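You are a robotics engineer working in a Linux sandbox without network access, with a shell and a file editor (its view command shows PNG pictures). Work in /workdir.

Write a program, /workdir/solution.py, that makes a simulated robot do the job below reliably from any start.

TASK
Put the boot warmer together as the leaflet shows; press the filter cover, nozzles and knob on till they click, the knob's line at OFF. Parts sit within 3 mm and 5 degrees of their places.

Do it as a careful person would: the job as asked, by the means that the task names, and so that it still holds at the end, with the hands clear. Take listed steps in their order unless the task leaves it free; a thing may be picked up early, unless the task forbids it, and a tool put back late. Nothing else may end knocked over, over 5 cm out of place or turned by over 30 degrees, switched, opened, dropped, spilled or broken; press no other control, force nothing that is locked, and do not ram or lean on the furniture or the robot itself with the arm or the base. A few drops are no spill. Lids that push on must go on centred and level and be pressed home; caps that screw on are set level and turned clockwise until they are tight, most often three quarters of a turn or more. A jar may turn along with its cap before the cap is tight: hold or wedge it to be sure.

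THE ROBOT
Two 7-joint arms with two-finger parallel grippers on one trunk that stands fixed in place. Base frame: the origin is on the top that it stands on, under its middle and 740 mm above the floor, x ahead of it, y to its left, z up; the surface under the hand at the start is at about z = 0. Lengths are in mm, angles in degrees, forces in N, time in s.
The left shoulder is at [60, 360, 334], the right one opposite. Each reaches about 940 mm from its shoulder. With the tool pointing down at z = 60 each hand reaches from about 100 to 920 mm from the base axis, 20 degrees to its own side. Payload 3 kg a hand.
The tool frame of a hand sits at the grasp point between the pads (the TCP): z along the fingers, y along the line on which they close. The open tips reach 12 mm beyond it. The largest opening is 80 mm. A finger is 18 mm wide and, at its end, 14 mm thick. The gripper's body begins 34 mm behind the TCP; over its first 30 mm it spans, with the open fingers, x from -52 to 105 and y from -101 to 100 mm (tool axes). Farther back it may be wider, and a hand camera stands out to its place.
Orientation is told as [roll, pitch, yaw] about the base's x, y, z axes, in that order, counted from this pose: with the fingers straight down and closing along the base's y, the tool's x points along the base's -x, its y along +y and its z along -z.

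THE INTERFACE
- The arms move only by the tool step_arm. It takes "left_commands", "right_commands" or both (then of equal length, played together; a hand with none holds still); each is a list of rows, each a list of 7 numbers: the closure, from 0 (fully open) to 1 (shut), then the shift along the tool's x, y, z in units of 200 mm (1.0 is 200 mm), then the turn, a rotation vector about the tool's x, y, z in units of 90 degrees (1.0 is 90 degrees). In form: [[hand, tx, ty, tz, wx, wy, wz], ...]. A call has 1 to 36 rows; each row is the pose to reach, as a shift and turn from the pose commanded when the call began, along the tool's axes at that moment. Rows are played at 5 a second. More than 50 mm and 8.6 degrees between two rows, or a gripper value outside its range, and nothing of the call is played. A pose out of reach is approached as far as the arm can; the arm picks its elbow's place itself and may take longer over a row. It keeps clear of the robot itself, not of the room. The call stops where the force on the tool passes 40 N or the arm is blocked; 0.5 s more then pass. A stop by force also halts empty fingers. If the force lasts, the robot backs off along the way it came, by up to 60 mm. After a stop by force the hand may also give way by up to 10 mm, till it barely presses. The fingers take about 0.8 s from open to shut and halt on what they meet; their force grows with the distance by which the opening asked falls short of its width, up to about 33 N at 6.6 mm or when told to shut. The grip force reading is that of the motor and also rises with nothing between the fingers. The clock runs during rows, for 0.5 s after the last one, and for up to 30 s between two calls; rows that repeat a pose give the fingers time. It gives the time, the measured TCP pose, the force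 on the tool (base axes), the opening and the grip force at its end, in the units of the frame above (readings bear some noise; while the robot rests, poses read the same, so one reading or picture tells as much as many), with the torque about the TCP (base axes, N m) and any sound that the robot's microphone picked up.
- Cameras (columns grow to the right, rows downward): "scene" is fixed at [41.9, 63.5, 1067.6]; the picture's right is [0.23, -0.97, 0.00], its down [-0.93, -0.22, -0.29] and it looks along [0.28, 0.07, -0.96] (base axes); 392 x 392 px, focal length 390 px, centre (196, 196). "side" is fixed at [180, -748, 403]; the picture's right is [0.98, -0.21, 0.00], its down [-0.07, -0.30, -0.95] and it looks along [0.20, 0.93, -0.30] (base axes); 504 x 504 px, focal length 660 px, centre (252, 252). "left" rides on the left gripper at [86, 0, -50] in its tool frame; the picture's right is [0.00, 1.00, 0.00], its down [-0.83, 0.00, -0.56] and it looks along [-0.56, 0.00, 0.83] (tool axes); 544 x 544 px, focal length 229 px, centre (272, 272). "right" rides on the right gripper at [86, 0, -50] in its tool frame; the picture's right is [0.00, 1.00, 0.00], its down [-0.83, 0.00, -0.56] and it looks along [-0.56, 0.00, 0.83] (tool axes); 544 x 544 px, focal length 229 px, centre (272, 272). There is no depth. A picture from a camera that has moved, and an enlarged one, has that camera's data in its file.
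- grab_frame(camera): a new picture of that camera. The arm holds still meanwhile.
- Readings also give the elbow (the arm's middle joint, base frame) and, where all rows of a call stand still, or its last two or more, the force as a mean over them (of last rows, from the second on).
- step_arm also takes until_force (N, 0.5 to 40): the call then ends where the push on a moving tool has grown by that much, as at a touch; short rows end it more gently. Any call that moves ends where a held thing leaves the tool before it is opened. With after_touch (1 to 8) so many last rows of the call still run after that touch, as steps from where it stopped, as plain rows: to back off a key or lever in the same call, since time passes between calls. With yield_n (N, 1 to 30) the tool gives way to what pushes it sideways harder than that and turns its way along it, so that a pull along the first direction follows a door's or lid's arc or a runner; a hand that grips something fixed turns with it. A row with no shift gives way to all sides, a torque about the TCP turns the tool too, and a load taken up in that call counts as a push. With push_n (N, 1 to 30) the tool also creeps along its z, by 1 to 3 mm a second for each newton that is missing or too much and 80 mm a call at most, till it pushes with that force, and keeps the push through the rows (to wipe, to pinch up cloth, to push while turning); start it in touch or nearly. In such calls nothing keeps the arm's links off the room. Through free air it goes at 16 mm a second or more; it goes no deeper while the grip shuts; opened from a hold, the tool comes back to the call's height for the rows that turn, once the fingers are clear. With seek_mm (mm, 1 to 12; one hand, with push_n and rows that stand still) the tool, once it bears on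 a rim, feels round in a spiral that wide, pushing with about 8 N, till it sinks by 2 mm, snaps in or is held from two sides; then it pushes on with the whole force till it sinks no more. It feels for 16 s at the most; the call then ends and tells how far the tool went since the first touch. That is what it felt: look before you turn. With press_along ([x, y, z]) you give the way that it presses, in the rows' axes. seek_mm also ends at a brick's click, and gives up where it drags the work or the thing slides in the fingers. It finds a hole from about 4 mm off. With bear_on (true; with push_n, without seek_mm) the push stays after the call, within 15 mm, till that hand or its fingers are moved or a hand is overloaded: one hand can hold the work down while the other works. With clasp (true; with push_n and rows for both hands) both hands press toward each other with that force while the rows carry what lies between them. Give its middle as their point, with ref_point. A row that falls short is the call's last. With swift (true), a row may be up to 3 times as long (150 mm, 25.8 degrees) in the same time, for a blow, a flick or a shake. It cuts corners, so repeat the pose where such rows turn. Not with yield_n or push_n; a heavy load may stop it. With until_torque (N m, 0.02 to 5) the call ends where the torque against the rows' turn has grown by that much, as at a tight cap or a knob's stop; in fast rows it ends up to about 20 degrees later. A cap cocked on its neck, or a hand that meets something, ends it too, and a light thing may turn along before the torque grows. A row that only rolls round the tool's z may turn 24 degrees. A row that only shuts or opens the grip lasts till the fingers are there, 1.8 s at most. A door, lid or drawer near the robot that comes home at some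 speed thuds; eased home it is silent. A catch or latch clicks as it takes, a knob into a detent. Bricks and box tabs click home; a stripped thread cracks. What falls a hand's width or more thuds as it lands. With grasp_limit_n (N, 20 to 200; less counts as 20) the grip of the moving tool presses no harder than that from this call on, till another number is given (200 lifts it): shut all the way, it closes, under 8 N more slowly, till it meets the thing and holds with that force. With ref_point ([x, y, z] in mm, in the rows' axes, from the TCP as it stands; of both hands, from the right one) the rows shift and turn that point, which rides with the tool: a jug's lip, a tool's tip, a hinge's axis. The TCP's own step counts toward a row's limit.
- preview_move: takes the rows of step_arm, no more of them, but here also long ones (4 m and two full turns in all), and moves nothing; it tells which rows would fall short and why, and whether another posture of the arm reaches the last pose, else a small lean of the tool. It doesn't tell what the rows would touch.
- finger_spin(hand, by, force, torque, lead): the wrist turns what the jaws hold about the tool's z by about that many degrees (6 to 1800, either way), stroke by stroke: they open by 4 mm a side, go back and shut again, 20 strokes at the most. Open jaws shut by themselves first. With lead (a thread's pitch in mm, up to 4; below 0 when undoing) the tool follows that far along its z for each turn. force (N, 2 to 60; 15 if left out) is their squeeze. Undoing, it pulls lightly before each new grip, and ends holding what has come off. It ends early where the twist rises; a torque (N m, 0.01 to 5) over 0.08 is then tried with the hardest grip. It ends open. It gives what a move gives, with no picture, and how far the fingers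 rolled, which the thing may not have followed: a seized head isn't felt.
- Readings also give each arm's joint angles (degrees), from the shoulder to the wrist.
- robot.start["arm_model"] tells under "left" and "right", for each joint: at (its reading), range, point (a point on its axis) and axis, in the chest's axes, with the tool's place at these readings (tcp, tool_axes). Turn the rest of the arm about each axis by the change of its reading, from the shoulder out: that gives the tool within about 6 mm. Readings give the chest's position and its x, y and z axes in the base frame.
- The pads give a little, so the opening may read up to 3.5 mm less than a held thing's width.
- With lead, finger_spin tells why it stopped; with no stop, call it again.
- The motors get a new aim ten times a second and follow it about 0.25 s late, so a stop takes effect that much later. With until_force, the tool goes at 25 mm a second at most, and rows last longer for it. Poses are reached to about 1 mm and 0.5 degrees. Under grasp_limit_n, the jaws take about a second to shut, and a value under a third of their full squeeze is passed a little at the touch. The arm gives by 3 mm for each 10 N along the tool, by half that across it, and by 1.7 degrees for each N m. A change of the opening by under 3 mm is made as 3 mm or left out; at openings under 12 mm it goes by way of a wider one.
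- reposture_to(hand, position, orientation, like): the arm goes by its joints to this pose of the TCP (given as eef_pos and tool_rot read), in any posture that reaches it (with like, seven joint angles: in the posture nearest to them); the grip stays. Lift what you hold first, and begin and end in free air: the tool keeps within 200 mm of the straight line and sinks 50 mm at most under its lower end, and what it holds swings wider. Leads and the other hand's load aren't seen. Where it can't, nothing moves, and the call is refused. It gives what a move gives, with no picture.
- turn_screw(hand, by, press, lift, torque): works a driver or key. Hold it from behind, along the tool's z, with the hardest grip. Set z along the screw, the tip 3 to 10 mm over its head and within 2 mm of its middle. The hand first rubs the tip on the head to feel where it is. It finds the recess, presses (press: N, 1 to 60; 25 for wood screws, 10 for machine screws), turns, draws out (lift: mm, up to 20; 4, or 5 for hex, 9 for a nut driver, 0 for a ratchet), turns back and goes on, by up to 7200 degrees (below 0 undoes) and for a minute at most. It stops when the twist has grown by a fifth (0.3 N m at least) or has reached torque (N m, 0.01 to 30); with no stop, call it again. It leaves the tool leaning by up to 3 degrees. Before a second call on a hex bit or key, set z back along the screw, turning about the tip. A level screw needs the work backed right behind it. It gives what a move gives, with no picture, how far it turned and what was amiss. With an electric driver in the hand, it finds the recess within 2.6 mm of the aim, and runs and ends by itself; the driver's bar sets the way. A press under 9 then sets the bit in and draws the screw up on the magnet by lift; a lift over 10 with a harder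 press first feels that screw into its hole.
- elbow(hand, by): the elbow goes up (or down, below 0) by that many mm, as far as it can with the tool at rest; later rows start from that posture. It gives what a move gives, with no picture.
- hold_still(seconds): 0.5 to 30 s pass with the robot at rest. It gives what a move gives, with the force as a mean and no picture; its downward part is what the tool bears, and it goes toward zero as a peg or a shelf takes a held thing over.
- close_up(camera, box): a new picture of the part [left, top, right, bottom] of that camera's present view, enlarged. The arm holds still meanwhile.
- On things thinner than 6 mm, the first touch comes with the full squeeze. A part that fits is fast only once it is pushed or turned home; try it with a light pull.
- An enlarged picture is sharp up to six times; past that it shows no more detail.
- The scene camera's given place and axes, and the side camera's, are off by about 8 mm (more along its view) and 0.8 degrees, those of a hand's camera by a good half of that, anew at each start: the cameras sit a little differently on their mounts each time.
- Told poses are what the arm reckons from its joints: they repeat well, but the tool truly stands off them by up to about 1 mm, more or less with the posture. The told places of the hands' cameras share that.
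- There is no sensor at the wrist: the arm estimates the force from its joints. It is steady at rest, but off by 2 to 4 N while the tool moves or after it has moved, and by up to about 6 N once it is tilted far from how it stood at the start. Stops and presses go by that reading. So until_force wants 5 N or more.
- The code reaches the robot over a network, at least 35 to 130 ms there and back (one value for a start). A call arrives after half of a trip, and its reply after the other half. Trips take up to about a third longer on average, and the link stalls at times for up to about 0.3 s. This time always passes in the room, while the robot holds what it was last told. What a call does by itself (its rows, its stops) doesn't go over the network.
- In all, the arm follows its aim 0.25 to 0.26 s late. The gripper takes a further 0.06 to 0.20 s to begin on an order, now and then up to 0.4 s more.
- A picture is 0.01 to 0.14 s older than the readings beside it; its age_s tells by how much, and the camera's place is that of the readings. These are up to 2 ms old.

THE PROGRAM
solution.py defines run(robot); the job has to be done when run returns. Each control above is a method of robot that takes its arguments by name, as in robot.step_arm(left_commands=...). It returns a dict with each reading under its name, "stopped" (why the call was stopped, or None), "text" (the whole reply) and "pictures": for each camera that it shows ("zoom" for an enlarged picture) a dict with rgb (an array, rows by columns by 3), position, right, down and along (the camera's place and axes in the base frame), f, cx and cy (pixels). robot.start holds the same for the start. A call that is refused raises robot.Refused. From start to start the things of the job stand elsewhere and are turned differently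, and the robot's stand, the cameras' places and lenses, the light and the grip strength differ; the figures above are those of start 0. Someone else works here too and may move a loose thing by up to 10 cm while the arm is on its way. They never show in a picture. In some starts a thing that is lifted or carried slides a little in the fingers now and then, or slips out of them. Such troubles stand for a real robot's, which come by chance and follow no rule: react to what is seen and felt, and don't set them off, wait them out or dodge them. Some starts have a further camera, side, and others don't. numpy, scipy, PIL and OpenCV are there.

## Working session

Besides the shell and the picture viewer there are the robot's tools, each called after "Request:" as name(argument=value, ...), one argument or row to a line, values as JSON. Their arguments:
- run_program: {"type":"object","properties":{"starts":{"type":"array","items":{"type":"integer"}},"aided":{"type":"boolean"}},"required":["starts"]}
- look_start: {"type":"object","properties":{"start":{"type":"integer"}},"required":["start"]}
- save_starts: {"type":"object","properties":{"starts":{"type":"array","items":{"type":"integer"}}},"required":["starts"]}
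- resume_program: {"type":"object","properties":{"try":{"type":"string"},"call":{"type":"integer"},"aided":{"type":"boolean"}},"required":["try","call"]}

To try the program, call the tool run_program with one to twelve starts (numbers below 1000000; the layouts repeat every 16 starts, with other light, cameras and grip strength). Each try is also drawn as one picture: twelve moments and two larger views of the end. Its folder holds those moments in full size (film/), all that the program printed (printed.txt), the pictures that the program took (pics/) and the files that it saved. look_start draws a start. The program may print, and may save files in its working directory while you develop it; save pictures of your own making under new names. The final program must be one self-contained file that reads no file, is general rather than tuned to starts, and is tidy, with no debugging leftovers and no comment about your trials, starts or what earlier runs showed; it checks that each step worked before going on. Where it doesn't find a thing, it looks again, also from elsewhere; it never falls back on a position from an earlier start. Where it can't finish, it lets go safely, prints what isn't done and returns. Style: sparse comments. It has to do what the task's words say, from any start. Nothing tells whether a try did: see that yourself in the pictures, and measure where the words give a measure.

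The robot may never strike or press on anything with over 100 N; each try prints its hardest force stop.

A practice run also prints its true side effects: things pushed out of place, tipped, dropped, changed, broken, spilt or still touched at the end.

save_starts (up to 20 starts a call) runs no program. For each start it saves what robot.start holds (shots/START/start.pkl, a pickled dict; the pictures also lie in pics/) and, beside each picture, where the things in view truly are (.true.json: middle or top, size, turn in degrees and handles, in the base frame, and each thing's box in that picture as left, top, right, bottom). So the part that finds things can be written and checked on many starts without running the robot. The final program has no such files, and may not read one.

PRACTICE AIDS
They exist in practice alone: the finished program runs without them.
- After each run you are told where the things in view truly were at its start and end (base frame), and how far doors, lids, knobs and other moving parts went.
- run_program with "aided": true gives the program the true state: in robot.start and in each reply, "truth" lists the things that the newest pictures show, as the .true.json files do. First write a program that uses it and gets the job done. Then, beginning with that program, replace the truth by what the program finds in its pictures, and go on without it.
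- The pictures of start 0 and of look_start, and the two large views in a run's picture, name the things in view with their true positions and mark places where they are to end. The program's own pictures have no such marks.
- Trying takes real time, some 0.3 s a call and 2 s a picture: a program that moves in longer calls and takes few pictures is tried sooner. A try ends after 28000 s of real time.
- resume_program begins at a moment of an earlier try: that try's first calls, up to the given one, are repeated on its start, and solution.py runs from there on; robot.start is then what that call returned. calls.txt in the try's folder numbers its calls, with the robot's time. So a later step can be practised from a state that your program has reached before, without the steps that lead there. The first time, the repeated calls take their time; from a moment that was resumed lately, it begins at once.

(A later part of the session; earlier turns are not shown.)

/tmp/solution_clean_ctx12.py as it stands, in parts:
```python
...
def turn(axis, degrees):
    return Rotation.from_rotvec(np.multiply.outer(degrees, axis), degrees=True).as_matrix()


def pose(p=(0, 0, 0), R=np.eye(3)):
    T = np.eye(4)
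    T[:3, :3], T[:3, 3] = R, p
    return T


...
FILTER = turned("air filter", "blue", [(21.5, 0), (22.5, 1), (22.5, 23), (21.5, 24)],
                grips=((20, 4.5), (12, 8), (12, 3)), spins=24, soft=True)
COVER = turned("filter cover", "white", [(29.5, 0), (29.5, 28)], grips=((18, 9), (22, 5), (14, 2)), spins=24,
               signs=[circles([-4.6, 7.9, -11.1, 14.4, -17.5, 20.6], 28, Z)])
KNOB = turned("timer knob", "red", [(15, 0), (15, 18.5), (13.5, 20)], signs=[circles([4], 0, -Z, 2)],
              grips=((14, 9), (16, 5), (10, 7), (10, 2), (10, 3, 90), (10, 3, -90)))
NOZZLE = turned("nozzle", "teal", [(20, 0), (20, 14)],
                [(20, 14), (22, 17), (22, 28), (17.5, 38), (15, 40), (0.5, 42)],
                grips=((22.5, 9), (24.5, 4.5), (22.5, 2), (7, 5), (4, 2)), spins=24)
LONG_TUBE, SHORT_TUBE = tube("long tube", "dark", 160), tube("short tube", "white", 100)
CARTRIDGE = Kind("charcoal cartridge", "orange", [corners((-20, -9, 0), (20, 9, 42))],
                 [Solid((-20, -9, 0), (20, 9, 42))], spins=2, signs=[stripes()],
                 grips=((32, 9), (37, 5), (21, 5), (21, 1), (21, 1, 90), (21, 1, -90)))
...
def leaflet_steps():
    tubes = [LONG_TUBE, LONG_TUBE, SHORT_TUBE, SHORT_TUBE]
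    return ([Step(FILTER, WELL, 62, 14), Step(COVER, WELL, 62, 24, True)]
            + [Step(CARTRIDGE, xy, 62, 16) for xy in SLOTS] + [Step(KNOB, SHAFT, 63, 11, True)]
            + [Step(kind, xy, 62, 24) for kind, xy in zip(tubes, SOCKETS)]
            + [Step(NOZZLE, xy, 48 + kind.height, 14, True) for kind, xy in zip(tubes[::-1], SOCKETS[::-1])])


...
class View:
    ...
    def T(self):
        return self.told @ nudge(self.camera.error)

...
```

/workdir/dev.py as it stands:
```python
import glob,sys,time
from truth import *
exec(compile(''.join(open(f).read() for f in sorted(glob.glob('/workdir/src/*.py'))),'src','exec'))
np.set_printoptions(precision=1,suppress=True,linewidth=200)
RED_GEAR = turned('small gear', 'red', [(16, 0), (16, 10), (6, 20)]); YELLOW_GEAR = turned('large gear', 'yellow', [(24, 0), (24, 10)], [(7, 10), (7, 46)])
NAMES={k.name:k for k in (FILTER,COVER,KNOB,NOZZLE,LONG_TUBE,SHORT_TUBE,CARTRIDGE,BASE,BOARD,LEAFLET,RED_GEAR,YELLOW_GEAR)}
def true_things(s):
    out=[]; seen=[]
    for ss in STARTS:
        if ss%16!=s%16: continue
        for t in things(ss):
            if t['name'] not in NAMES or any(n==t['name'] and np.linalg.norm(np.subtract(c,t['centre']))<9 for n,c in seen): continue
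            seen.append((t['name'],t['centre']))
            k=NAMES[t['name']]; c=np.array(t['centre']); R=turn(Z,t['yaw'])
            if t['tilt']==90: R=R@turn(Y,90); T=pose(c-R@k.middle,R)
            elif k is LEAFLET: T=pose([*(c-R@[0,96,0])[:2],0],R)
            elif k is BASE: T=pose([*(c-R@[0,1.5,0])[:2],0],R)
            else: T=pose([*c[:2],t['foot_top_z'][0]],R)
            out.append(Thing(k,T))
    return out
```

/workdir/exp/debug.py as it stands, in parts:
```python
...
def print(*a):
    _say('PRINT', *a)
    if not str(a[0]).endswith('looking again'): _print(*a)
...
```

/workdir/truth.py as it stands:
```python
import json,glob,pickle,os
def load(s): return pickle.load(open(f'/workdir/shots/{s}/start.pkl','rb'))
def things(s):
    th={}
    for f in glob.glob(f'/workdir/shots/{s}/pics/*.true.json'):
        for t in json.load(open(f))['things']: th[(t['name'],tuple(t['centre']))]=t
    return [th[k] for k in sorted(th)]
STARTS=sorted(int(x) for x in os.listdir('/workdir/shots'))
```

```bash
cd /workdir && export OMP_NUM_THREADS=1 && cat t_end.py && python3 t_end.py /tmp/a.png 048_start128:363:134:-88 048_start132:371:233:-91 048_start134:319:415:-87 048_start135:359:115:-90
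```

```text
# t_end.py out  RUNDIR:x:y:yaw ...   crops of the tubes' feet, the cartridges and the knob from the last pictures
from dev import *
import json,os
rows=[]
for arg in sys.argv[2:]:
    d,x,y,yaw=arg.split(':'); R=turn(Z,float(yaw)); base=Thing(BASE,pose(np.array([float(x),float(y),0])-R@[0,1.5,0],R))
    steps=leaflet_steps(); parts=[Thing(s.kind,base.T@s.seat) for s in steps]
    files=[f for f in sorted(glob.glob(f'runs/{d}/pics/*.json'),key=lambda f:int(os.path.basename(f).split('_')[0])) if 'scene' not in f and 'side' not in f and 'true' not in f][-24:]
    views=[]
    for f in files:
        j=json.load(open(f)); j['rgb']=cv2.imread(f[:-5]+'.png'); views.append(View(j,Camera()))
    row=[]
    for part in parts[2:9]:
        h={CARTRIDGE:28,KNOB:20}.get(part.kind,28); c=place(part.T,[0,0,h])[0]; best=[]
        for v in views:
            eye=v.T[:3,3]; way=unit(eye-c); side=unit(way*(1,1,0))
            facing=abs(way@part.T[:3,1]) if part.kind is CARTRIDGE else way[2] if part.kind is KNOB else np.hypot(*way[:2])
            pts=c+(18*side if part.kind is not KNOB else 0)+np.array([[0,0,0],[0,0,6],[0,0,-3]])
            px=v.project(c[None])[0]; depth=(c-eye)@v.T[:3,2]
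            if v.shows(pts,solids_of(parts,part),25).all() and (px[1]-v.centre[1])/v.f<0.3: best.append((facing*min(v.f,700)/depth,v,px,32*v.f/depth))
        best=sorted(best,key=lambda b:-b[0])[:1]
        for _,v,px,r in best:
            up=unit(v.project((c+5*Z)[None])[0]-px); s=r/100; M=np.array([[-up[1]*s,-up[0]*s,0],[up[0]*s,-up[1]*s,0]]); M[:,2]=px-M[:,:2]@(100,100)
            im=cv2.warpAffine(v.rgb,M,(200,200),flags=cv2.INTER_CUBIC|cv2.WARP_INVERSE_MAP); row.append(np.uint8(255*(im/255)**0.75))
        if not best: row.append(np.zeros((200,200,3),np.uint8))
    im=np.ascontiguousarray(np.hstack(row)); cv2.putText(im,d,(2,12),0,.45,(0,255,255)); rows.append(im)
cv2.imwrite(sys.argv[1],np.vstack(rows))
```

View /tmp/a.png

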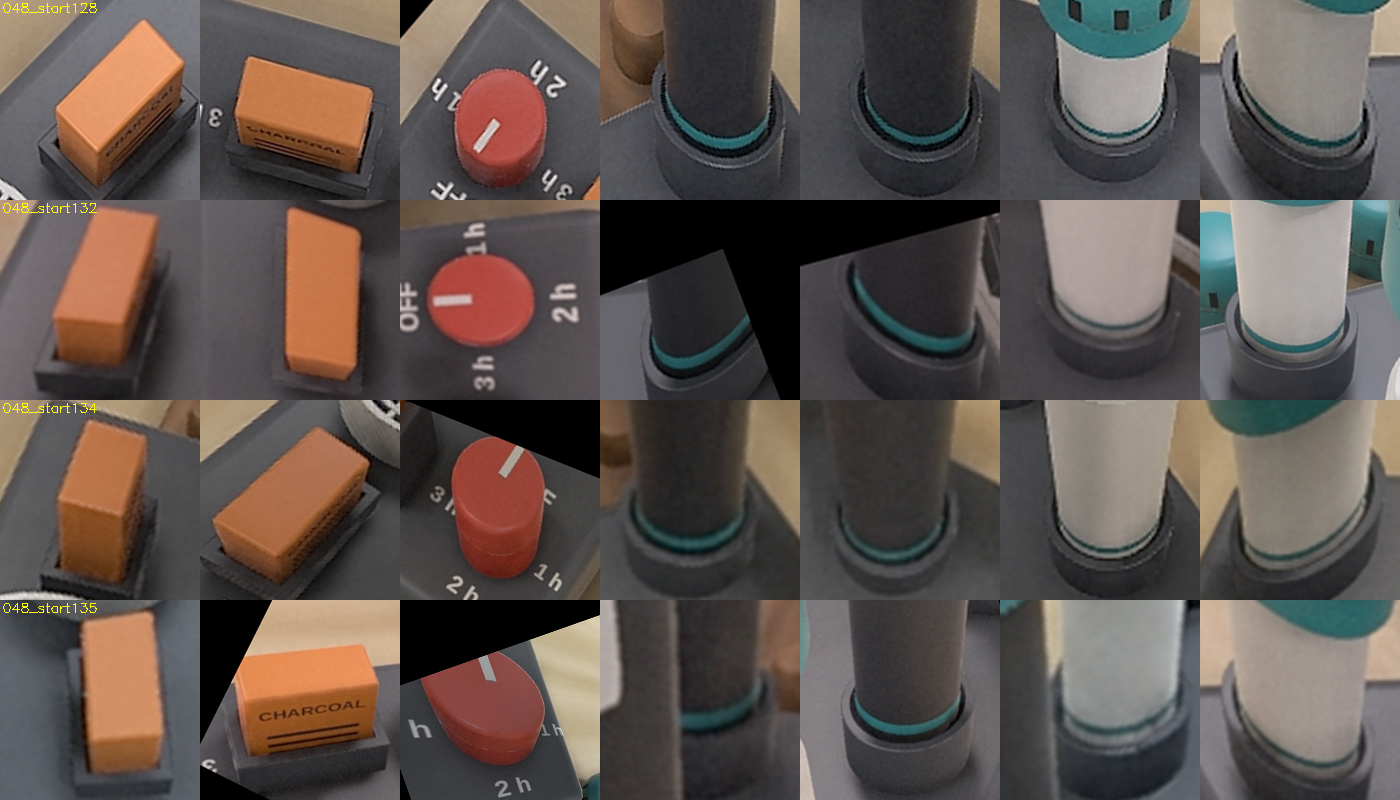

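Request:
run_program(
  starts=[136,137,138,139,140,141,142,143],
)

```text
start 136: the program ran to its end; ended at 718 s after 491 calls; force stops 0; side effects: none; picture: runs/049_start136/film.png
truly, at the start (base frame, mm): warmer base middle [408.0, 124.0, 43.0], turned -91.0 degrees; long tube middle [266.0, 344.0, 80.0], turned 48.0 degrees; long tube middle [233.0, 189.0, 80.0], turned -94.0 degrees; short tube middle [282.0, 483.0, 50.0], turned -100.0 degrees; short tube middle [253.0, 411.0, 50.0], turned -118.0 degrees; charcoal cartridge middle [540.0, 437.0, 21.0], turned -158.0 degrees; charcoal cartridge middle [199.0, 272.0, 21.0], turned 19.0 degrees; air filter middle [125.0, 171.0, 12.0], turned 59.0 degrees; nozzle middle [225.0, -126.0, 21.0], turned 140.0 degrees; nozzle middle [271.0, -209.0, 21.0], turned -73.0 degrees; nozzle middle [362.0, -103.0, 21.0], turned -44.0 degrees; nozzle middle [404.0, -250.0, 21.0], turned -137.0 degrees; filter cover middle [219.0, 49.0, 14.0], turned 131.0 degrees; timer knob middle [175.0, -59.0, 10.0], turned 175.0 degrees; leaflet middle [609.0, 112.0, 133.0], turned -89.0 degrees; peg board middle [378.0, 380.0, 18.0], turned -90.0 degrees
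truly, at the end (base frame, mm): warmer base middle [408.0, 123.0, 43.0], turned -91.0 degrees; long tube middle [450.0, 167.0, 142.0], turned 47.0 degrees; long tube middle [452.0, 258.0, 142.0], turned 144.0 degrees; short tube middle [448.0, 78.0, 112.0], turned -160.0 degrees; short tube middle [446.0, -12.0, 112.0], turned 136.0 degrees; charcoal cartridge middle [369.0, 197.0, 83.0], turned 89.0 degrees; charcoal cartridge middle [365.0, 53.0, 83.0], turned 89.0 degrees; air filter middle [367.0, 125.0, 74.0], turned -43.0 degrees; nozzle middle [450.0, 167.0, 229.0], turned -176.0 degrees; nozzle middle [448.0, 78.0, 169.0], turned -44.0 degrees; nozzle middle [452.0, 258.0, 229.0], turned 14.0 degrees; nozzle middle [446.0, -12.0, 169.0], turned -109.0 degrees; filter cover middle [367.0, 124.0, 76.0], turned 144.0 degrees; timer knob middle [364.0, -8.0, 73.0], turned -92.0 degrees

start 137: the program ran to its end; ended at 774 s after 515 calls; force stops 0; side effects: none; picture: runs/049_start137/film.png
truly, at the start (base frame, mm): warmer base middle [359.0, 315.0, 43.0], turned -90.0 degrees; long tube middle [475.0, 510.0, 80.0], turned -103.0 degrees; long tube middle [188.0, 483.0, 80.0], turned 74.0 degrees; short tube middle [156.0, 591.0, 50.0], turned 18.0 degrees; short tube middle [225.0, 541.0, 16.0], turned 89.0 degrees; charcoal cartridge middle [596.0, 628.0, 21.0], turned 167.0 degrees; charcoal cartridge middle [489.0, 675.0, 21.0], turned -24.0 degrees; air filter middle [217.0, 393.0, 12.0], turned -170.0 degrees; nozzle middle [367.0, 86.0, 21.0], turned -14.0 degrees; nozzle middle [416.0, -23.0, 21.0], turned -176.0 degrees; nozzle middle [459.0, 98.0, 21.0], turned -124.0 degrees; nozzle middle [531.0, 66.0, 21.0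], turned -168.0 degrees; filter cover middle [184.0, 258.0, 14.0], turned -123.0 degrees; timer knob middle [157.0, 140.0, 10.0], turned -108.0 degrees; leaflet middle [619.0, 340.0, 133.0], turned -89.0 degrees; large gear middle [408.0, -197.0, 23.0], turned -76.0 degrees
truly, at the end (base frame, mm): warmer base middle [400.0, 315.0, 43.0], turned -101.0 degrees; long tube middle [465.0, 440.0, 142.0], turned -114.0 degrees; long tube middle [448.0, 351.0, 142.0], turned 4.0 degrees; short tube middle [431.0, 263.0, 112.0], turned -83.0 degrees; short tube middle [415.0, 174.0, 112.0], turned -50.0 degrees; charcoal cartridge middle [346.0, 252.0, 83.0], turned 79.0 degrees; charcoal cartridge middle [373.0, 393.0, 83.0], turned -101.0 degrees; air filter middle [359.0, 322.0, 74.0], turned -160.0 degrees; nozzle middle [448.0, 351.0, 229.0], turned -25.0 degrees; nozzle middle [415.0, 174.0, 169.0], turned -142.0 degrees; nozzle middle [465.0, 440.0, 229.0], turned -15.0 degrees; nozzle middle [431.0, 263.0, 169.0], turned -135.0 degrees; filter cover middle [359.0, 322.0, 76.0], turned -177.0 degrees; timer knob middle [335.0, 192.0, 73.0], turned -100.0 degrees

start 138: the program ran to its end; ended at 1017 s after 651 calls; force stops 2, the hardest at 40 N; side effects: none; picture: runs/049_start138/film.png
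truly, at the start (base frame, mm): warmer base middle [360.0, 315.0, 43.0], turned -90.0 degrees; long tube middle [125.0, 469.0, 80.0], turned 172.0 degrees; long tube middle [162.0, 541.0, 80.0], turned -1.0 degrees; short tube middle [478.0, 373.0, 50.0], turned -28.0 degrees; short tube middle [206.0, 617.0, 50.0], turned 170.0 degrees; charcoal cartridge middle [181.0, 478.0, 21.0], turned -155.0 degrees; charcoal cartridge middle [121.0, 228.0, 21.0], turned 101.0 degrees; air filter middle [207.0, 335.0, 12.0], turned -46.0 degrees; nozzle middle [382.0, 83.0, 21.0], turned 113.0 degrees; nozzle middle [350.0, -22.0, 21.0], turned -51.0 degrees; nozzle middle [455.0, 89.0, 21.0], turned 85.0 degrees; nozzle middle [471.0, 15.0, 21.0], turned -153.0 degrees; filter cover middle [214.0, 171.0, 14.0], turned -131.0 degrees; timer knob middle [186.0, 72.0, 10.0], turned 157.0 degrees; leaflet middle [620.0, 324.0, 133.0], turned -89.0 degrees; small gear middle [358.0, -123.0, 10.0], turned -79.0 degrees
truly, at the end (base frame, mm): warmer base middle [402.0, 313.0, 43.0], turned -98.0 degrees; long tube middle [460.0, 441.0, 142.0], turned -91.0 degrees; long tube middle [448.0, 353.0, 142.0], turned 172.0 degrees; short tube middle [436.0, 263.0, 112.0], turned -36.0 degrees; short tube middle [425.0, 174.0, 112.0], turned 88.0 degrees; charcoal cartridge middle [351.0, 247.0, 83.0], turned 82.0 degrees; charcoal cartridge middle [371.0, 390.0, 83.0], turned -98.0 degrees; air filter middle [362.0, 318.0, 74.0], turned -91.0 degrees; nozzle middle [448.0, 353.0, 229.0], turned 150.0 degrees; nozzle middle [424.0, 174.0, 169.0], turned -28.0 degrees; nozzle middle [460.0, 441.0, 229.0], turned -178.0 degrees; nozzle middle [436.0, 263.0, 169.0], turned -160.0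 degrees; filter cover middle [361.0, 318.0, 76.0], turned 176.0 degrees; timer knob middle [343.0, 188.0, 73.0], turned -101.0 degrees
the nozzle seems to have been moved; looking again

start 139: the program ran to its end; ended at 635 s after 462 calls; force stops 0; side effects: none; picture: runs/049_start139/film.png
truly, at the start (base frame, mm): warmer base middle [352.0, 211.0, 43.0], turned -93.0 degrees; long tube middle [329.0, 491.0, 96.0], turned 27.0 degrees; long tube middle [485.0, 182.0, 80.0], turned -80.0 degrees; short tube middle [480.0, 502.0, 50.0], turned -105.0 degrees; short tube middle [485.0, 380.0, 50.0], turned 43.0 degrees; charcoal cartridge middle [268.0, 474.0, 21.0], turned -135.0 degrees; charcoal cartridge middle [96.0, 193.0, 21.0], turned 119.0 degrees; air filter middle [208.0, 295.0, 12.0], turned -62.0 degrees; nozzle middle [303.0, -55.0, 21.0], turned -62.0 degrees; nozzle middle [285.0, -163.0, 21.0], turned 87.0 degrees; nozzle middle [431.0, -51.0, 21.0], turned -125.0 degrees; nozzle middle [429.0, -187.0, 21.0], turned -124.0 degrees; filter cover middle [168.0, 108.0, 14.0], turned 46.0 degrees; timer knob middle [212.0, -104.0, 10.0], turned -107.0 degrees; leaflet middle [617.0, 215.0, 133.0], turned -90.0 degrees; peg board middle [378.0, 480.0, 18.0], turned -90.0 degrees
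truly, at the end (base frame, mm): warmer base middle [393.0, 206.0, 43.0], turned -103.0 degrees; long tube middle [443.0, 240.0, 142.0], turned -32.0 degrees; long tube middle [464.0, 328.0, 142.0], turned -48.0 degrees; short tube middle [423.0, 152.0, 112.0], turned -103.0 degrees; short tube middle [401.0, 65.0, 112.0], turned -31.0 degrees; charcoal cartridge middle [337.0, 146.0, 83.0], turned -103.0 degrees; charcoal cartridge middle [370.0, 285.0, 83.0], turned 76.0 degrees; air filter middle [353.0, 215.0, 74.0], turned -97.0 degrees; nozzle middle [401.0, 65.0, 169.0], turned -46.0 degrees; nozzle middle [422.0, 152.0, 169.0], turned 103.0 degrees; nozzle middle [464.0, 328.0, 229.0], turned -23.0 degrees; nozzle middle [443.0, 240.0, 229.0], turned -33.0 degrees; filter cover middle [353.0, 215.0, 76.0], turned 18.0 degrees; timer knob middle [322.0, 87.0, 73.0], turned -102.0 degrees

start 140: the program ran to its end; ended at 710 s after 519 calls; force stops 0; side effects: none; picture: runs/049_start140/film.png
truly, at the start (base frame, mm): warmer base middle [339.0, 54.0, 43.0], turned -84.0 degrees; long tube middle [387.0, 348.0, 96.0], turned 105.0 degrees; long tube middle [202.0, 351.0, 80.0], turned 75.0 degrees; short tube middle [445.0, 388.0, 50.0], turned 114.0 degrees; short tube middle [75.0, 208.0, 50.0], turned -45.0 degrees; charcoal cartridge middle [294.0, 430.0, 21.0], turned 2.0 degrees; charcoal cartridge middle [128.0, 180.0, 21.0], turned 102.0 degrees; air filter middle [107.0, 95.0, 12.0], turned 28.0 degrees; nozzle middle [201.0, -237.0, 21.0], turned 37.0 degrees; nozzle middle [279.0, -254.0, 21.0], turned -66.0 degrees; nozzle middle [365.0, -198.0, 21.0], turned -68.0 degrees; nozzle middle [458.0, -184.0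, 21.0], turned -150.0 degrees; filter cover middle [150.0, -20.0, 14.0], turned 121.0 degrees; timer knob middle [133.0, -137.0, 10.0], turned -151.0 degrees; leaflet middle [559.0, 128.0, 133.0], turned -87.0 degrees; peg board middle [334.0, 341.0, 18.0], turned -91.0 degrees
truly, at the end (base frame, mm): warmer base middle [339.0, 54.0, 43.0], turned -84.0 degrees; long tube middle [365.0, 193.0, 142.0], turned 112.0 degrees; long tube middle [375.0, 103.0, 142.0], turned -39.0 degrees; short tube middle [384.0, 13.0, 112.0], turned 75.0 degrees; short tube middle [394.0, -76.0, 112.0], turned -38.0 degrees; charcoal cartridge middle [305.0, -21.0, 83.0], turned -84.0 degrees; charcoal cartridge middle [290.0, 121.0, 83.0], turned 96.0 degrees; air filter middle [298.0, 50.0, 74.0], turned 97.0 degrees; nozzle middle [384.0, 13.0, 169.0], turned 118.0 degrees; nozzle middle [394.0, -76.0, 169.0], turned -59.0 degrees; nozzle middle [365.0, 193.0, 229.0], turned -32.0 degrees; nozzle middle [375.0, 103.0, 229.0], turned -129.0 degrees; filter cover middle [298.0, 50.0, 76.0], turned 112.0 degrees; timer knob middle [312.0, -82.0, 73.0], turned -83.0 degrees
the knob's line is not at OFF; looking again

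start 141: the program ran to its end; ended at 891 s after 625 calls; force stops 0; side effects: none; picture: runs/049_start141/film.png
truly, at the start (base frame, mm): warmer base middle [359.0, 115.0, 43.0], turned -90.0 degrees; long tube middle [192.0, 251.0, 80.0], turned 106.0 degrees; long tube middle [456.0, 414.0, 80.0], turned 145.0 degrees; short tube middle [245.0, 295.0, 16.0], turned 118.0 degrees; short tube middle [353.0, 478.0, 50.0], turned 97.0 degrees; charcoal cartridge middle [468.0, 318.0, 21.0], turned 82.0 degrees; charcoal cartridge middle [203.0, 347.0, 21.0], turned 152.0 degrees; air filter middle [218.0, 107.0, 12.0], turned 35.0 degrees; nozzle middle [221.0, -81.0, 21.0], turned 36.0 degrees; nozzle middle [283.0, -217.0, 21.0], turned 26.0 degrees; nozzle middle [409.0, -110.0, 21.0], turned -58.0 degrees; nozzle middle [375.0, -190.0, 21.0], turned -116.0 degrees; filter cover middle [181.0, -5.0, 14.0], turned -88.0 degrees; timer knob middle [139.0, -78.0, 10.0], turned -66.0 degrees; leaflet middle [620.0, 114.0, 133.0], turned -89.0 degrees; peg board middle [375.0, 360.0, 18.0], turned -89.0 degrees
truly, at the end (base frame, mm): warmer base middle [396.0, 88.0, 43.0], turned -100.0 degrees; long tube middle [444.0, 125.0, 142.0], turned 85.0 degrees; long tube middle [459.0, 214.0, 142.0], turned 121.0 degrees; short tube middle [413.0, -53.0, 112.0], turned -38.0 degrees; short tube middle [428.0, 36.0, 112.0], turned 26.0 degrees; charcoal cartridge middle [368.0, 165.0, 83.0], turned 80.0 degrees; charcoal cartridge middle [343.0, 25.0, 83.0], turned -100.0 degrees; air filter middle [356.0, 96.0, 74.0], turned 18.0 degrees; nozzle middle [428.0, 36.0, 169.0], turned 87.0 degrees; nozzle middle [413.0, -52.0, 169.0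], turned 45.0 degrees; nozzle middle [444.0, 125.0, 229.0], turned -84.0 degrees; nozzle middle [459.0, 214.0, 229.0], turned -104.0 degrees; filter cover middle [355.0, 95.0, 76.0], turned -113.0 degrees; timer knob middle [332.0, -35.0, 73.0], turned -100.0 degrees
the long tube has slipped out of the hand; looking again

start 142: the program ran to its end; ended at 1081 s after 686 calls; force stops 0; side effects: none; picture: runs/049_start142/film.png
truly, at the start (base frame, mm): warmer base middle [399.0, 107.0, 43.0], turned -93.0 degrees; long tube middle [233.0, 411.0, 80.0], turned -46.0 degrees; long tube middle [467.0, 470.0, 80.0], turned -120.0 degrees; short tube middle [178.0, 289.0, 50.0], turned 5.0 degrees; short tube middle [291.0, 488.0, 50.0], turned -83.0 degrees; charcoal cartridge middle [193.0, 97.0, 21.0], turned -3.0 degrees; charcoal cartridge middle [481.0, 346.0, 21.0], turned -160.0 degrees; air filter middle [189.0, 171.0, 12.0], turned 164.0 degrees; nozzle middle [194.0, -77.0, 21.0], turned -54.0 degrees; nozzle middle [290.0, -224.0, 21.0], turned -42.0 degrees; nozzle middle [467.0, -128.0, 21.0], turned 142.0 degrees; nozzle middle [551.0, -203.0, 21.0], turned 112.0 degrees; filter cover middle [178.0, 27.0, 14.0], turned -179.0 degrees; timer knob middle [324.0, -150.0, 10.0], turned 177.0 degrees; leaflet middle [617.0, 115.0, 133.0], turned -90.0 degrees; peg board middle [378.0, 380.0, 18.0], turned -90.0 degrees
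truly, at the end (base frame, mm): warmer base middle [399.0, 107.0, 43.0], turned -93.0 degrees; long tube middle [442.0, 149.0, 142.0], turned -134.0 degrees; long tube middle [446.0, 240.0, 142.0], turned -154.0 degrees; short tube middle [434.0, -30.0, 112.0], turned 25.0 degrees; short tube middle [438.0, 59.0, 112.0], turned -145.0 degrees; charcoal cartridge middle [362.0, 180.0, 83.0], turned -93.0 degrees; charcoal cartridge middle [355.0, 36.0, 83.0], turned 88.0 degrees; air filter middle [359.0, 108.0, 74.0], turned 137.0 degrees; nozzle middle [442.0, 149.0, 229.0], turned 18.0 degrees; nozzle middle [438.0, 60.0, 169.0], turned -15.0 degrees; nozzle middle [446.0, 240.0, 229.0], turned -104.0 degrees; nozzle middle [434.0, -30.0, 169.0], turned 139.0 degrees; filter cover middle [358.0, 108.0, 76.0], turned 178.0 degrees; timer knob middle [352.0, -23.0, 73.0], turned -92.0 degrees
the long tube has slipped out of the hand; looking again
the long tube has swung round in the fingers; looking again

start 143: the program ran to its end; ended at 618 s after 447 calls; force stops 0; side effects: none; picture: runs/049_start143/film.png
truly, at the start (base frame, mm): warmer base middle [371.0, 132.0, 43.0], turned -86.0 degrees; long tube middle [217.0, 370.0, 80.0], turned -118.0 degrees; long tube middle [205.0, 134.0, 80.0], turned -79.0 degrees; short tube middle [480.0, 458.0, 50.0], turned 123.0 degrees; short tube middle [226.0, 485.0, 50.0], turned 10.0 degrees; charcoal cartridge middle [568.0, 340.0, 21.0], turned 23.0 degrees; charcoal cartridge middle [164.0, 63.0, 21.0], turned -95.0 degrees; air filter middle [116.0, 146.0, 12.0], turned 53.0 degrees; nozzle middle [292.0, -145.0, 21.0], turned 120.0 degrees; nozzle middle [294.0, -254.0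, 21.0], turned -170.0 degrees; nozzle middle [412.0, -113.0, 21.0], turned 127.0 degrees; nozzle middle [436.0, -230.0, 21.0], turned -55.0 degrees; filter cover middle [219.0, -17.0, 14.0], turned -125.0 degrees; timer knob middle [137.0, -70.0, 10.0], turned 172.0 degrees; leaflet middle [610.0, 77.0, 133.0], turned -91.0 degrees; peg board middle [378.0, 380.0, 18.0], turned -90.0 degrees
truly, at the end (base frame, mm): warmer base middle [370.0, 132.0, 43.0], turned -86.0 degrees; long tube middle [408.0, 179.0, 142.0], turned 139.0 degrees; long tube middle [402.0, 270.0, 142.0], turned -61.0 degrees; short tube middle [414.0, 90.0, 112.0], turned 67.0 degrees; short tube middle [419.0, 0.0, 112.0], turned -61.0 degrees; charcoal cartridge middle [334.0, 57.0, 83.0], turned -86.0 degrees; charcoal cartridge middle [324.0, 201.0, 83.0], turned -86.0 degrees; air filter middle [330.0, 129.0, 74.0], turned -2.0 degrees; nozzle middle [419.0, 0.0, 169.0], turned 124.0 degrees; nozzle middle [414.0, 90.0, 169.0], turned -137.0 degrees; nozzle middle [402.0, 270.0, 229.0], turned 160.0 degrees; nozzle middle [408.0, 179.0, 229.0], turned -21.0 degrees; filter cover middle [329.0, 129.0, 76.0], turned -77.0 degrees; timer knob middle [337.0, -2.0, 73.0], turned -87.0 degrees
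```

```bash
cd /workdir && export OMP_NUM_THREADS=1 && python3 t_end.py /tmp/a.png 049_start137:400:315:-101 049_start138:402:313:-98 049_start140:339:54:-84 049_start141:396:88:-100 049_start142:399:107:-93; ls runs/049_start138; cat > /tmp/ends.py <<'EOF'
from dev import *
# base(x,y,yaw); long x2; short x2; cartridges x2 (with yaw); filter; nozzles x4; cover; knob (with yaw)
E={128:[(363,134,-88),(402,181),(399,271),(407,0),(405,90),(324,61,92),(320,205,-88),(321,133),(402,181),(407,0),(399,270),(405,90),(321,133),(325,1,-88)],
129:[(360,115,-90),(400,160),(400,250),(400,70),(400,-20),(318,43,-90),(319,186,90),(318,115),(400,250),(400,70),(400,160),(400,-20),(318,115),(318,-17,-91)],
130:[(359,215,-90),(399,351),(400,260),(400,170),(400,80),(318,144,-90),(317,287,-89),(317,214),(399,351),(400,80),(400,260),(400,170),(318,215),(318,83,-90)],
131:[(328,132,-91),(369,176),(370,266),(368,86),(367,-3),(286,61,-91),(288,204,89),(287,133),(368,86),(369,176),(367,-3),(370,266),(287,132),(285,0,-88)],
132:[(371,233,-91),(412,278),(413,368),(411,187),(410,98),(331,306,90),(329,162,89),(330,234),(412,278),(411,188),(413,368),(410,98),(330,234),(328,102,-89)],
133:[(398,229,-100),(461,355),(445,266),(430,177),(414,89),(370,307,-99),(345,165,-100),(357,236),(461,355),(430,177),(445,266),(414,89),(357,236),(334,106,-100)],
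134:[(319,415,-87),(357,462),(353,551),(362,372),(367,282),(275,484,93),(281,341,-87),(277,413),(353,551),(357,462),(362,372),(367,282),(278,413),(284,281,-87)],
135:[(359,115,-90),(400,160),(400,250),(400,-20),(400,70),(318,43,-90),(317,187,90),(318,114),(400,250),(400,-20),(400,160),(400,70),(318,115),(318,-17,-89)],
136:[(408,123,-91),(450,167),(452,258),(448,78),(446,-12),(369,197,89),(365,53,89),(367,125),(450,167),(448,78),(452,258),(446,-12),(367,124),(364,-8,-92)],
137:[(400,315,-101),(465,440),(448,351),(431,263),(415,174),(346,252,79),(373,393,-101),(359,322),(448,351),(415,174),(465,440),(431,263),(359,322),(335,192,-100)],
138:[(402,313,-98),(460,441),(448,353),(436,263),(425,174),(351,247,82),(371,390,-98),(362,318),(448,353),(424,174),(460,441),(436,263),(361,318),(343,188,-101)],
139:[(393,206,-103),(443,240),(464,328),(423,152),(401,65),(337,146,-103),(370,285,76),(353,215),(401,65),(422,152),(464,328),(443,240),(353,215),(322,87,-102)],
140:[(339,54,-84),(365,193),(375,103),(384,13),(394,-76),(305,-21,-84),(290,121,96),(298,50),(384,13),(394,-76),(365,193),(375,103),(298,50),(312,-82,-83)],
141:[(396,88,-100),(444,125),(459,214),(413,-53),(428,36),(368,165,80),(343,25,-100),(356,96),(428,36),(413,-52),(444,125),(459,214),(355,95),(332,-35,-100)],
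142:[(399,107,-93),(442,149),(446,240),(434,-30),(438,59),(362,180,-93),(355,36,88),(359,108),(442,149),(438,60),(446,240),(434,-30),(358,108),(352,-23,-92)],
143:[(370,132,-86),(408,179),(402,270),(414,90),(419,0),(334,57,-86),(324,201,-86),(330,129),(419,0),(414,90),(402,270),(408,179),(329,129),(337,-2,-87)]}
K=[LONG_TUBE]*2+[SHORT_TUBE]*2+[CARTRIDGE]*2+[FILTER]+[NOZZLE]*4+[COVER,KNOB]
for s,(b,*ps) in E.items():
    R=turn(Z,b[2]); T=pose(np.array([*b[:2],0])-R@[0,1.5,0],R); seats=[(st.kind,(T@st.seat)[:2,3]) for st in leaflet_steps()]
    d=[min(np.linalg.norm(p[:2]-xy) for k2,xy in seats if k2 is k) for k,p in zip(K,ps)]
    print(s,'worst offset %.1f mm'%max(d),'knob',ps[-1][2]-b[2],'deg; cartridges',[(p[2]-b[2]+90)%180-90 for p in ps[4:6]])
EOF
python3 /tmp/ends.py; grep -n -i "stop" runs/049_start138/calls.txt | head
```

```text
calls.txt
film
film.png
pics
printed.txt
solution.py
128 worst offset 1.3 mm knob 0 deg; cartridges [0, 0]
129 worst offset 1.1 mm knob -1 deg; cartridges [0, 0]
130 worst offset 1.1 mm knob 0 deg; cartridges [0, 1]
131 worst offset 1.1 mm knob 3 deg; cartridges [0, 0]
132 worst offset 1.1 mm knob 2 deg; cartridges [1, 0]
133 worst offset 0.8 mm knob 0 deg; cartridges [1, 0]
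134 worst offset 1.4 mm knob 0 deg; cartridges [0, 0]
135 worst offset 1.1 mm knob 1 deg; cartridges [0, 0]
136 worst offset 1.8 mm knob -1 deg; cartridges [0, 0]
137 worst offset 1.6 mm knob 1 deg; cartridges [0, 0]
138 worst offset 1.7 mm knob -3 deg; cartridges [0, 0]
139 worst offset 1.3 mm knob 1 deg; cartridges [0, -1]
140 worst offset 1.0 mm knob 1 deg; cartridges [0, 0]
141 worst offset 1.2 mm knob 0 deg; cartridges [0, 0]
142 worst offset 1.9 mm knob 1 deg; cartridges [0, 1]
143 worst offset 1.4 mm knob -1 deg; cartridges [0, 0]
```

View /tmp/a.png

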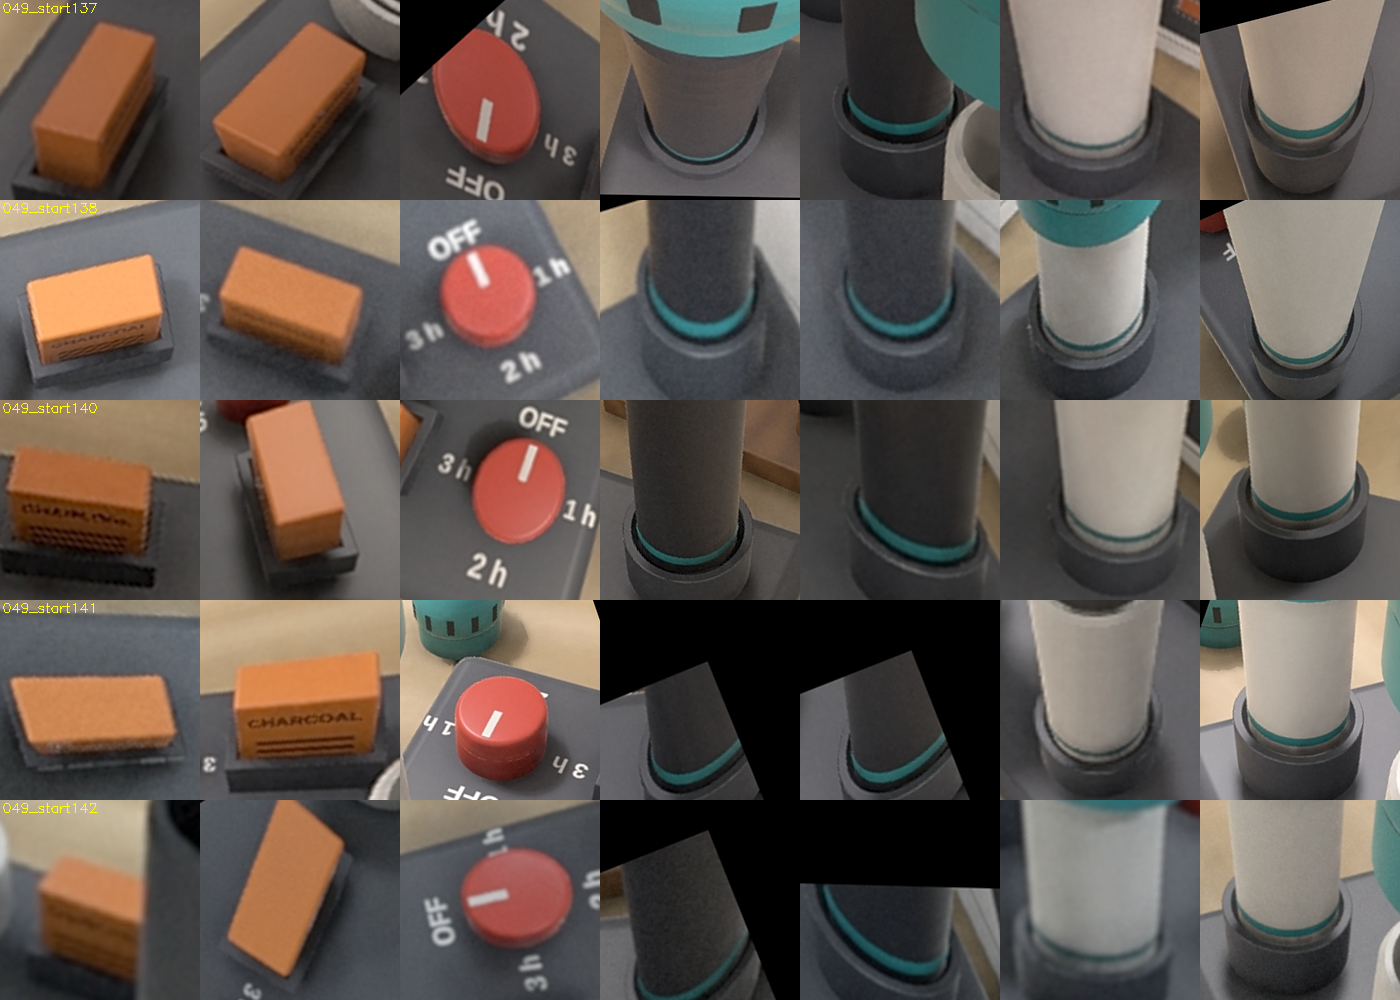

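View /workdir/runs/049_start138/film.png

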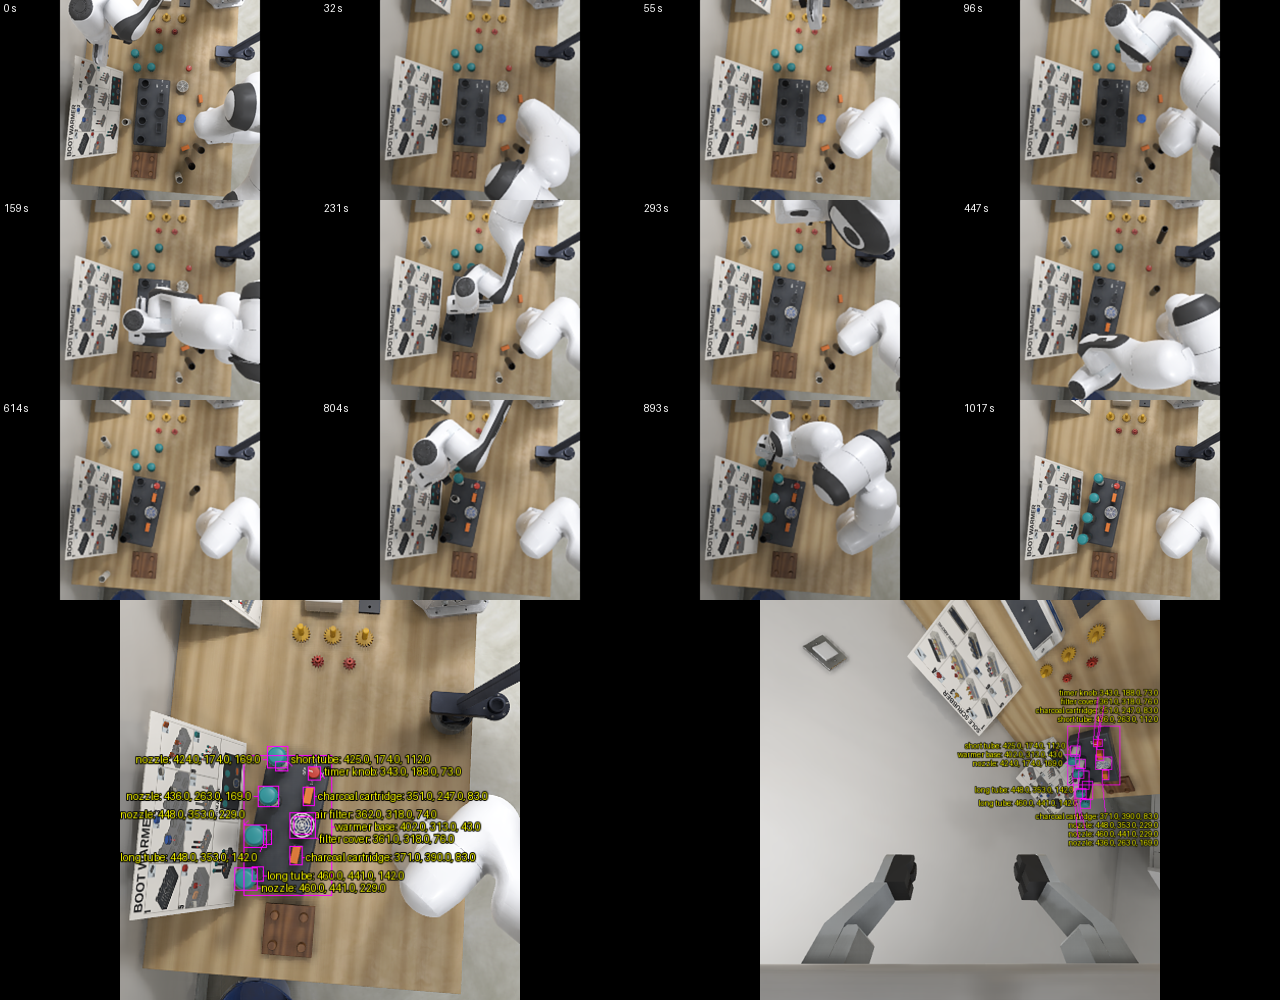

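```bash
cd /workdir && head -5 runs/049_start138/calls.txt | cut -c1-250; echo ...; cut -c1-200 runs/049_start138/calls.txt | grep -n -iE "force|push" | tail -70; cmp solution.py /tmp/solution_clean_ctx12.py && cmp solution.py runs/049_start138/solution.py && echo same
```

```text
1 1.4 s step_arm
2 2.8 s step_arm
3 4.5 s reposture_to
4 6.2 s reposture_to
5 7.8 s reposture_to
...
same
```

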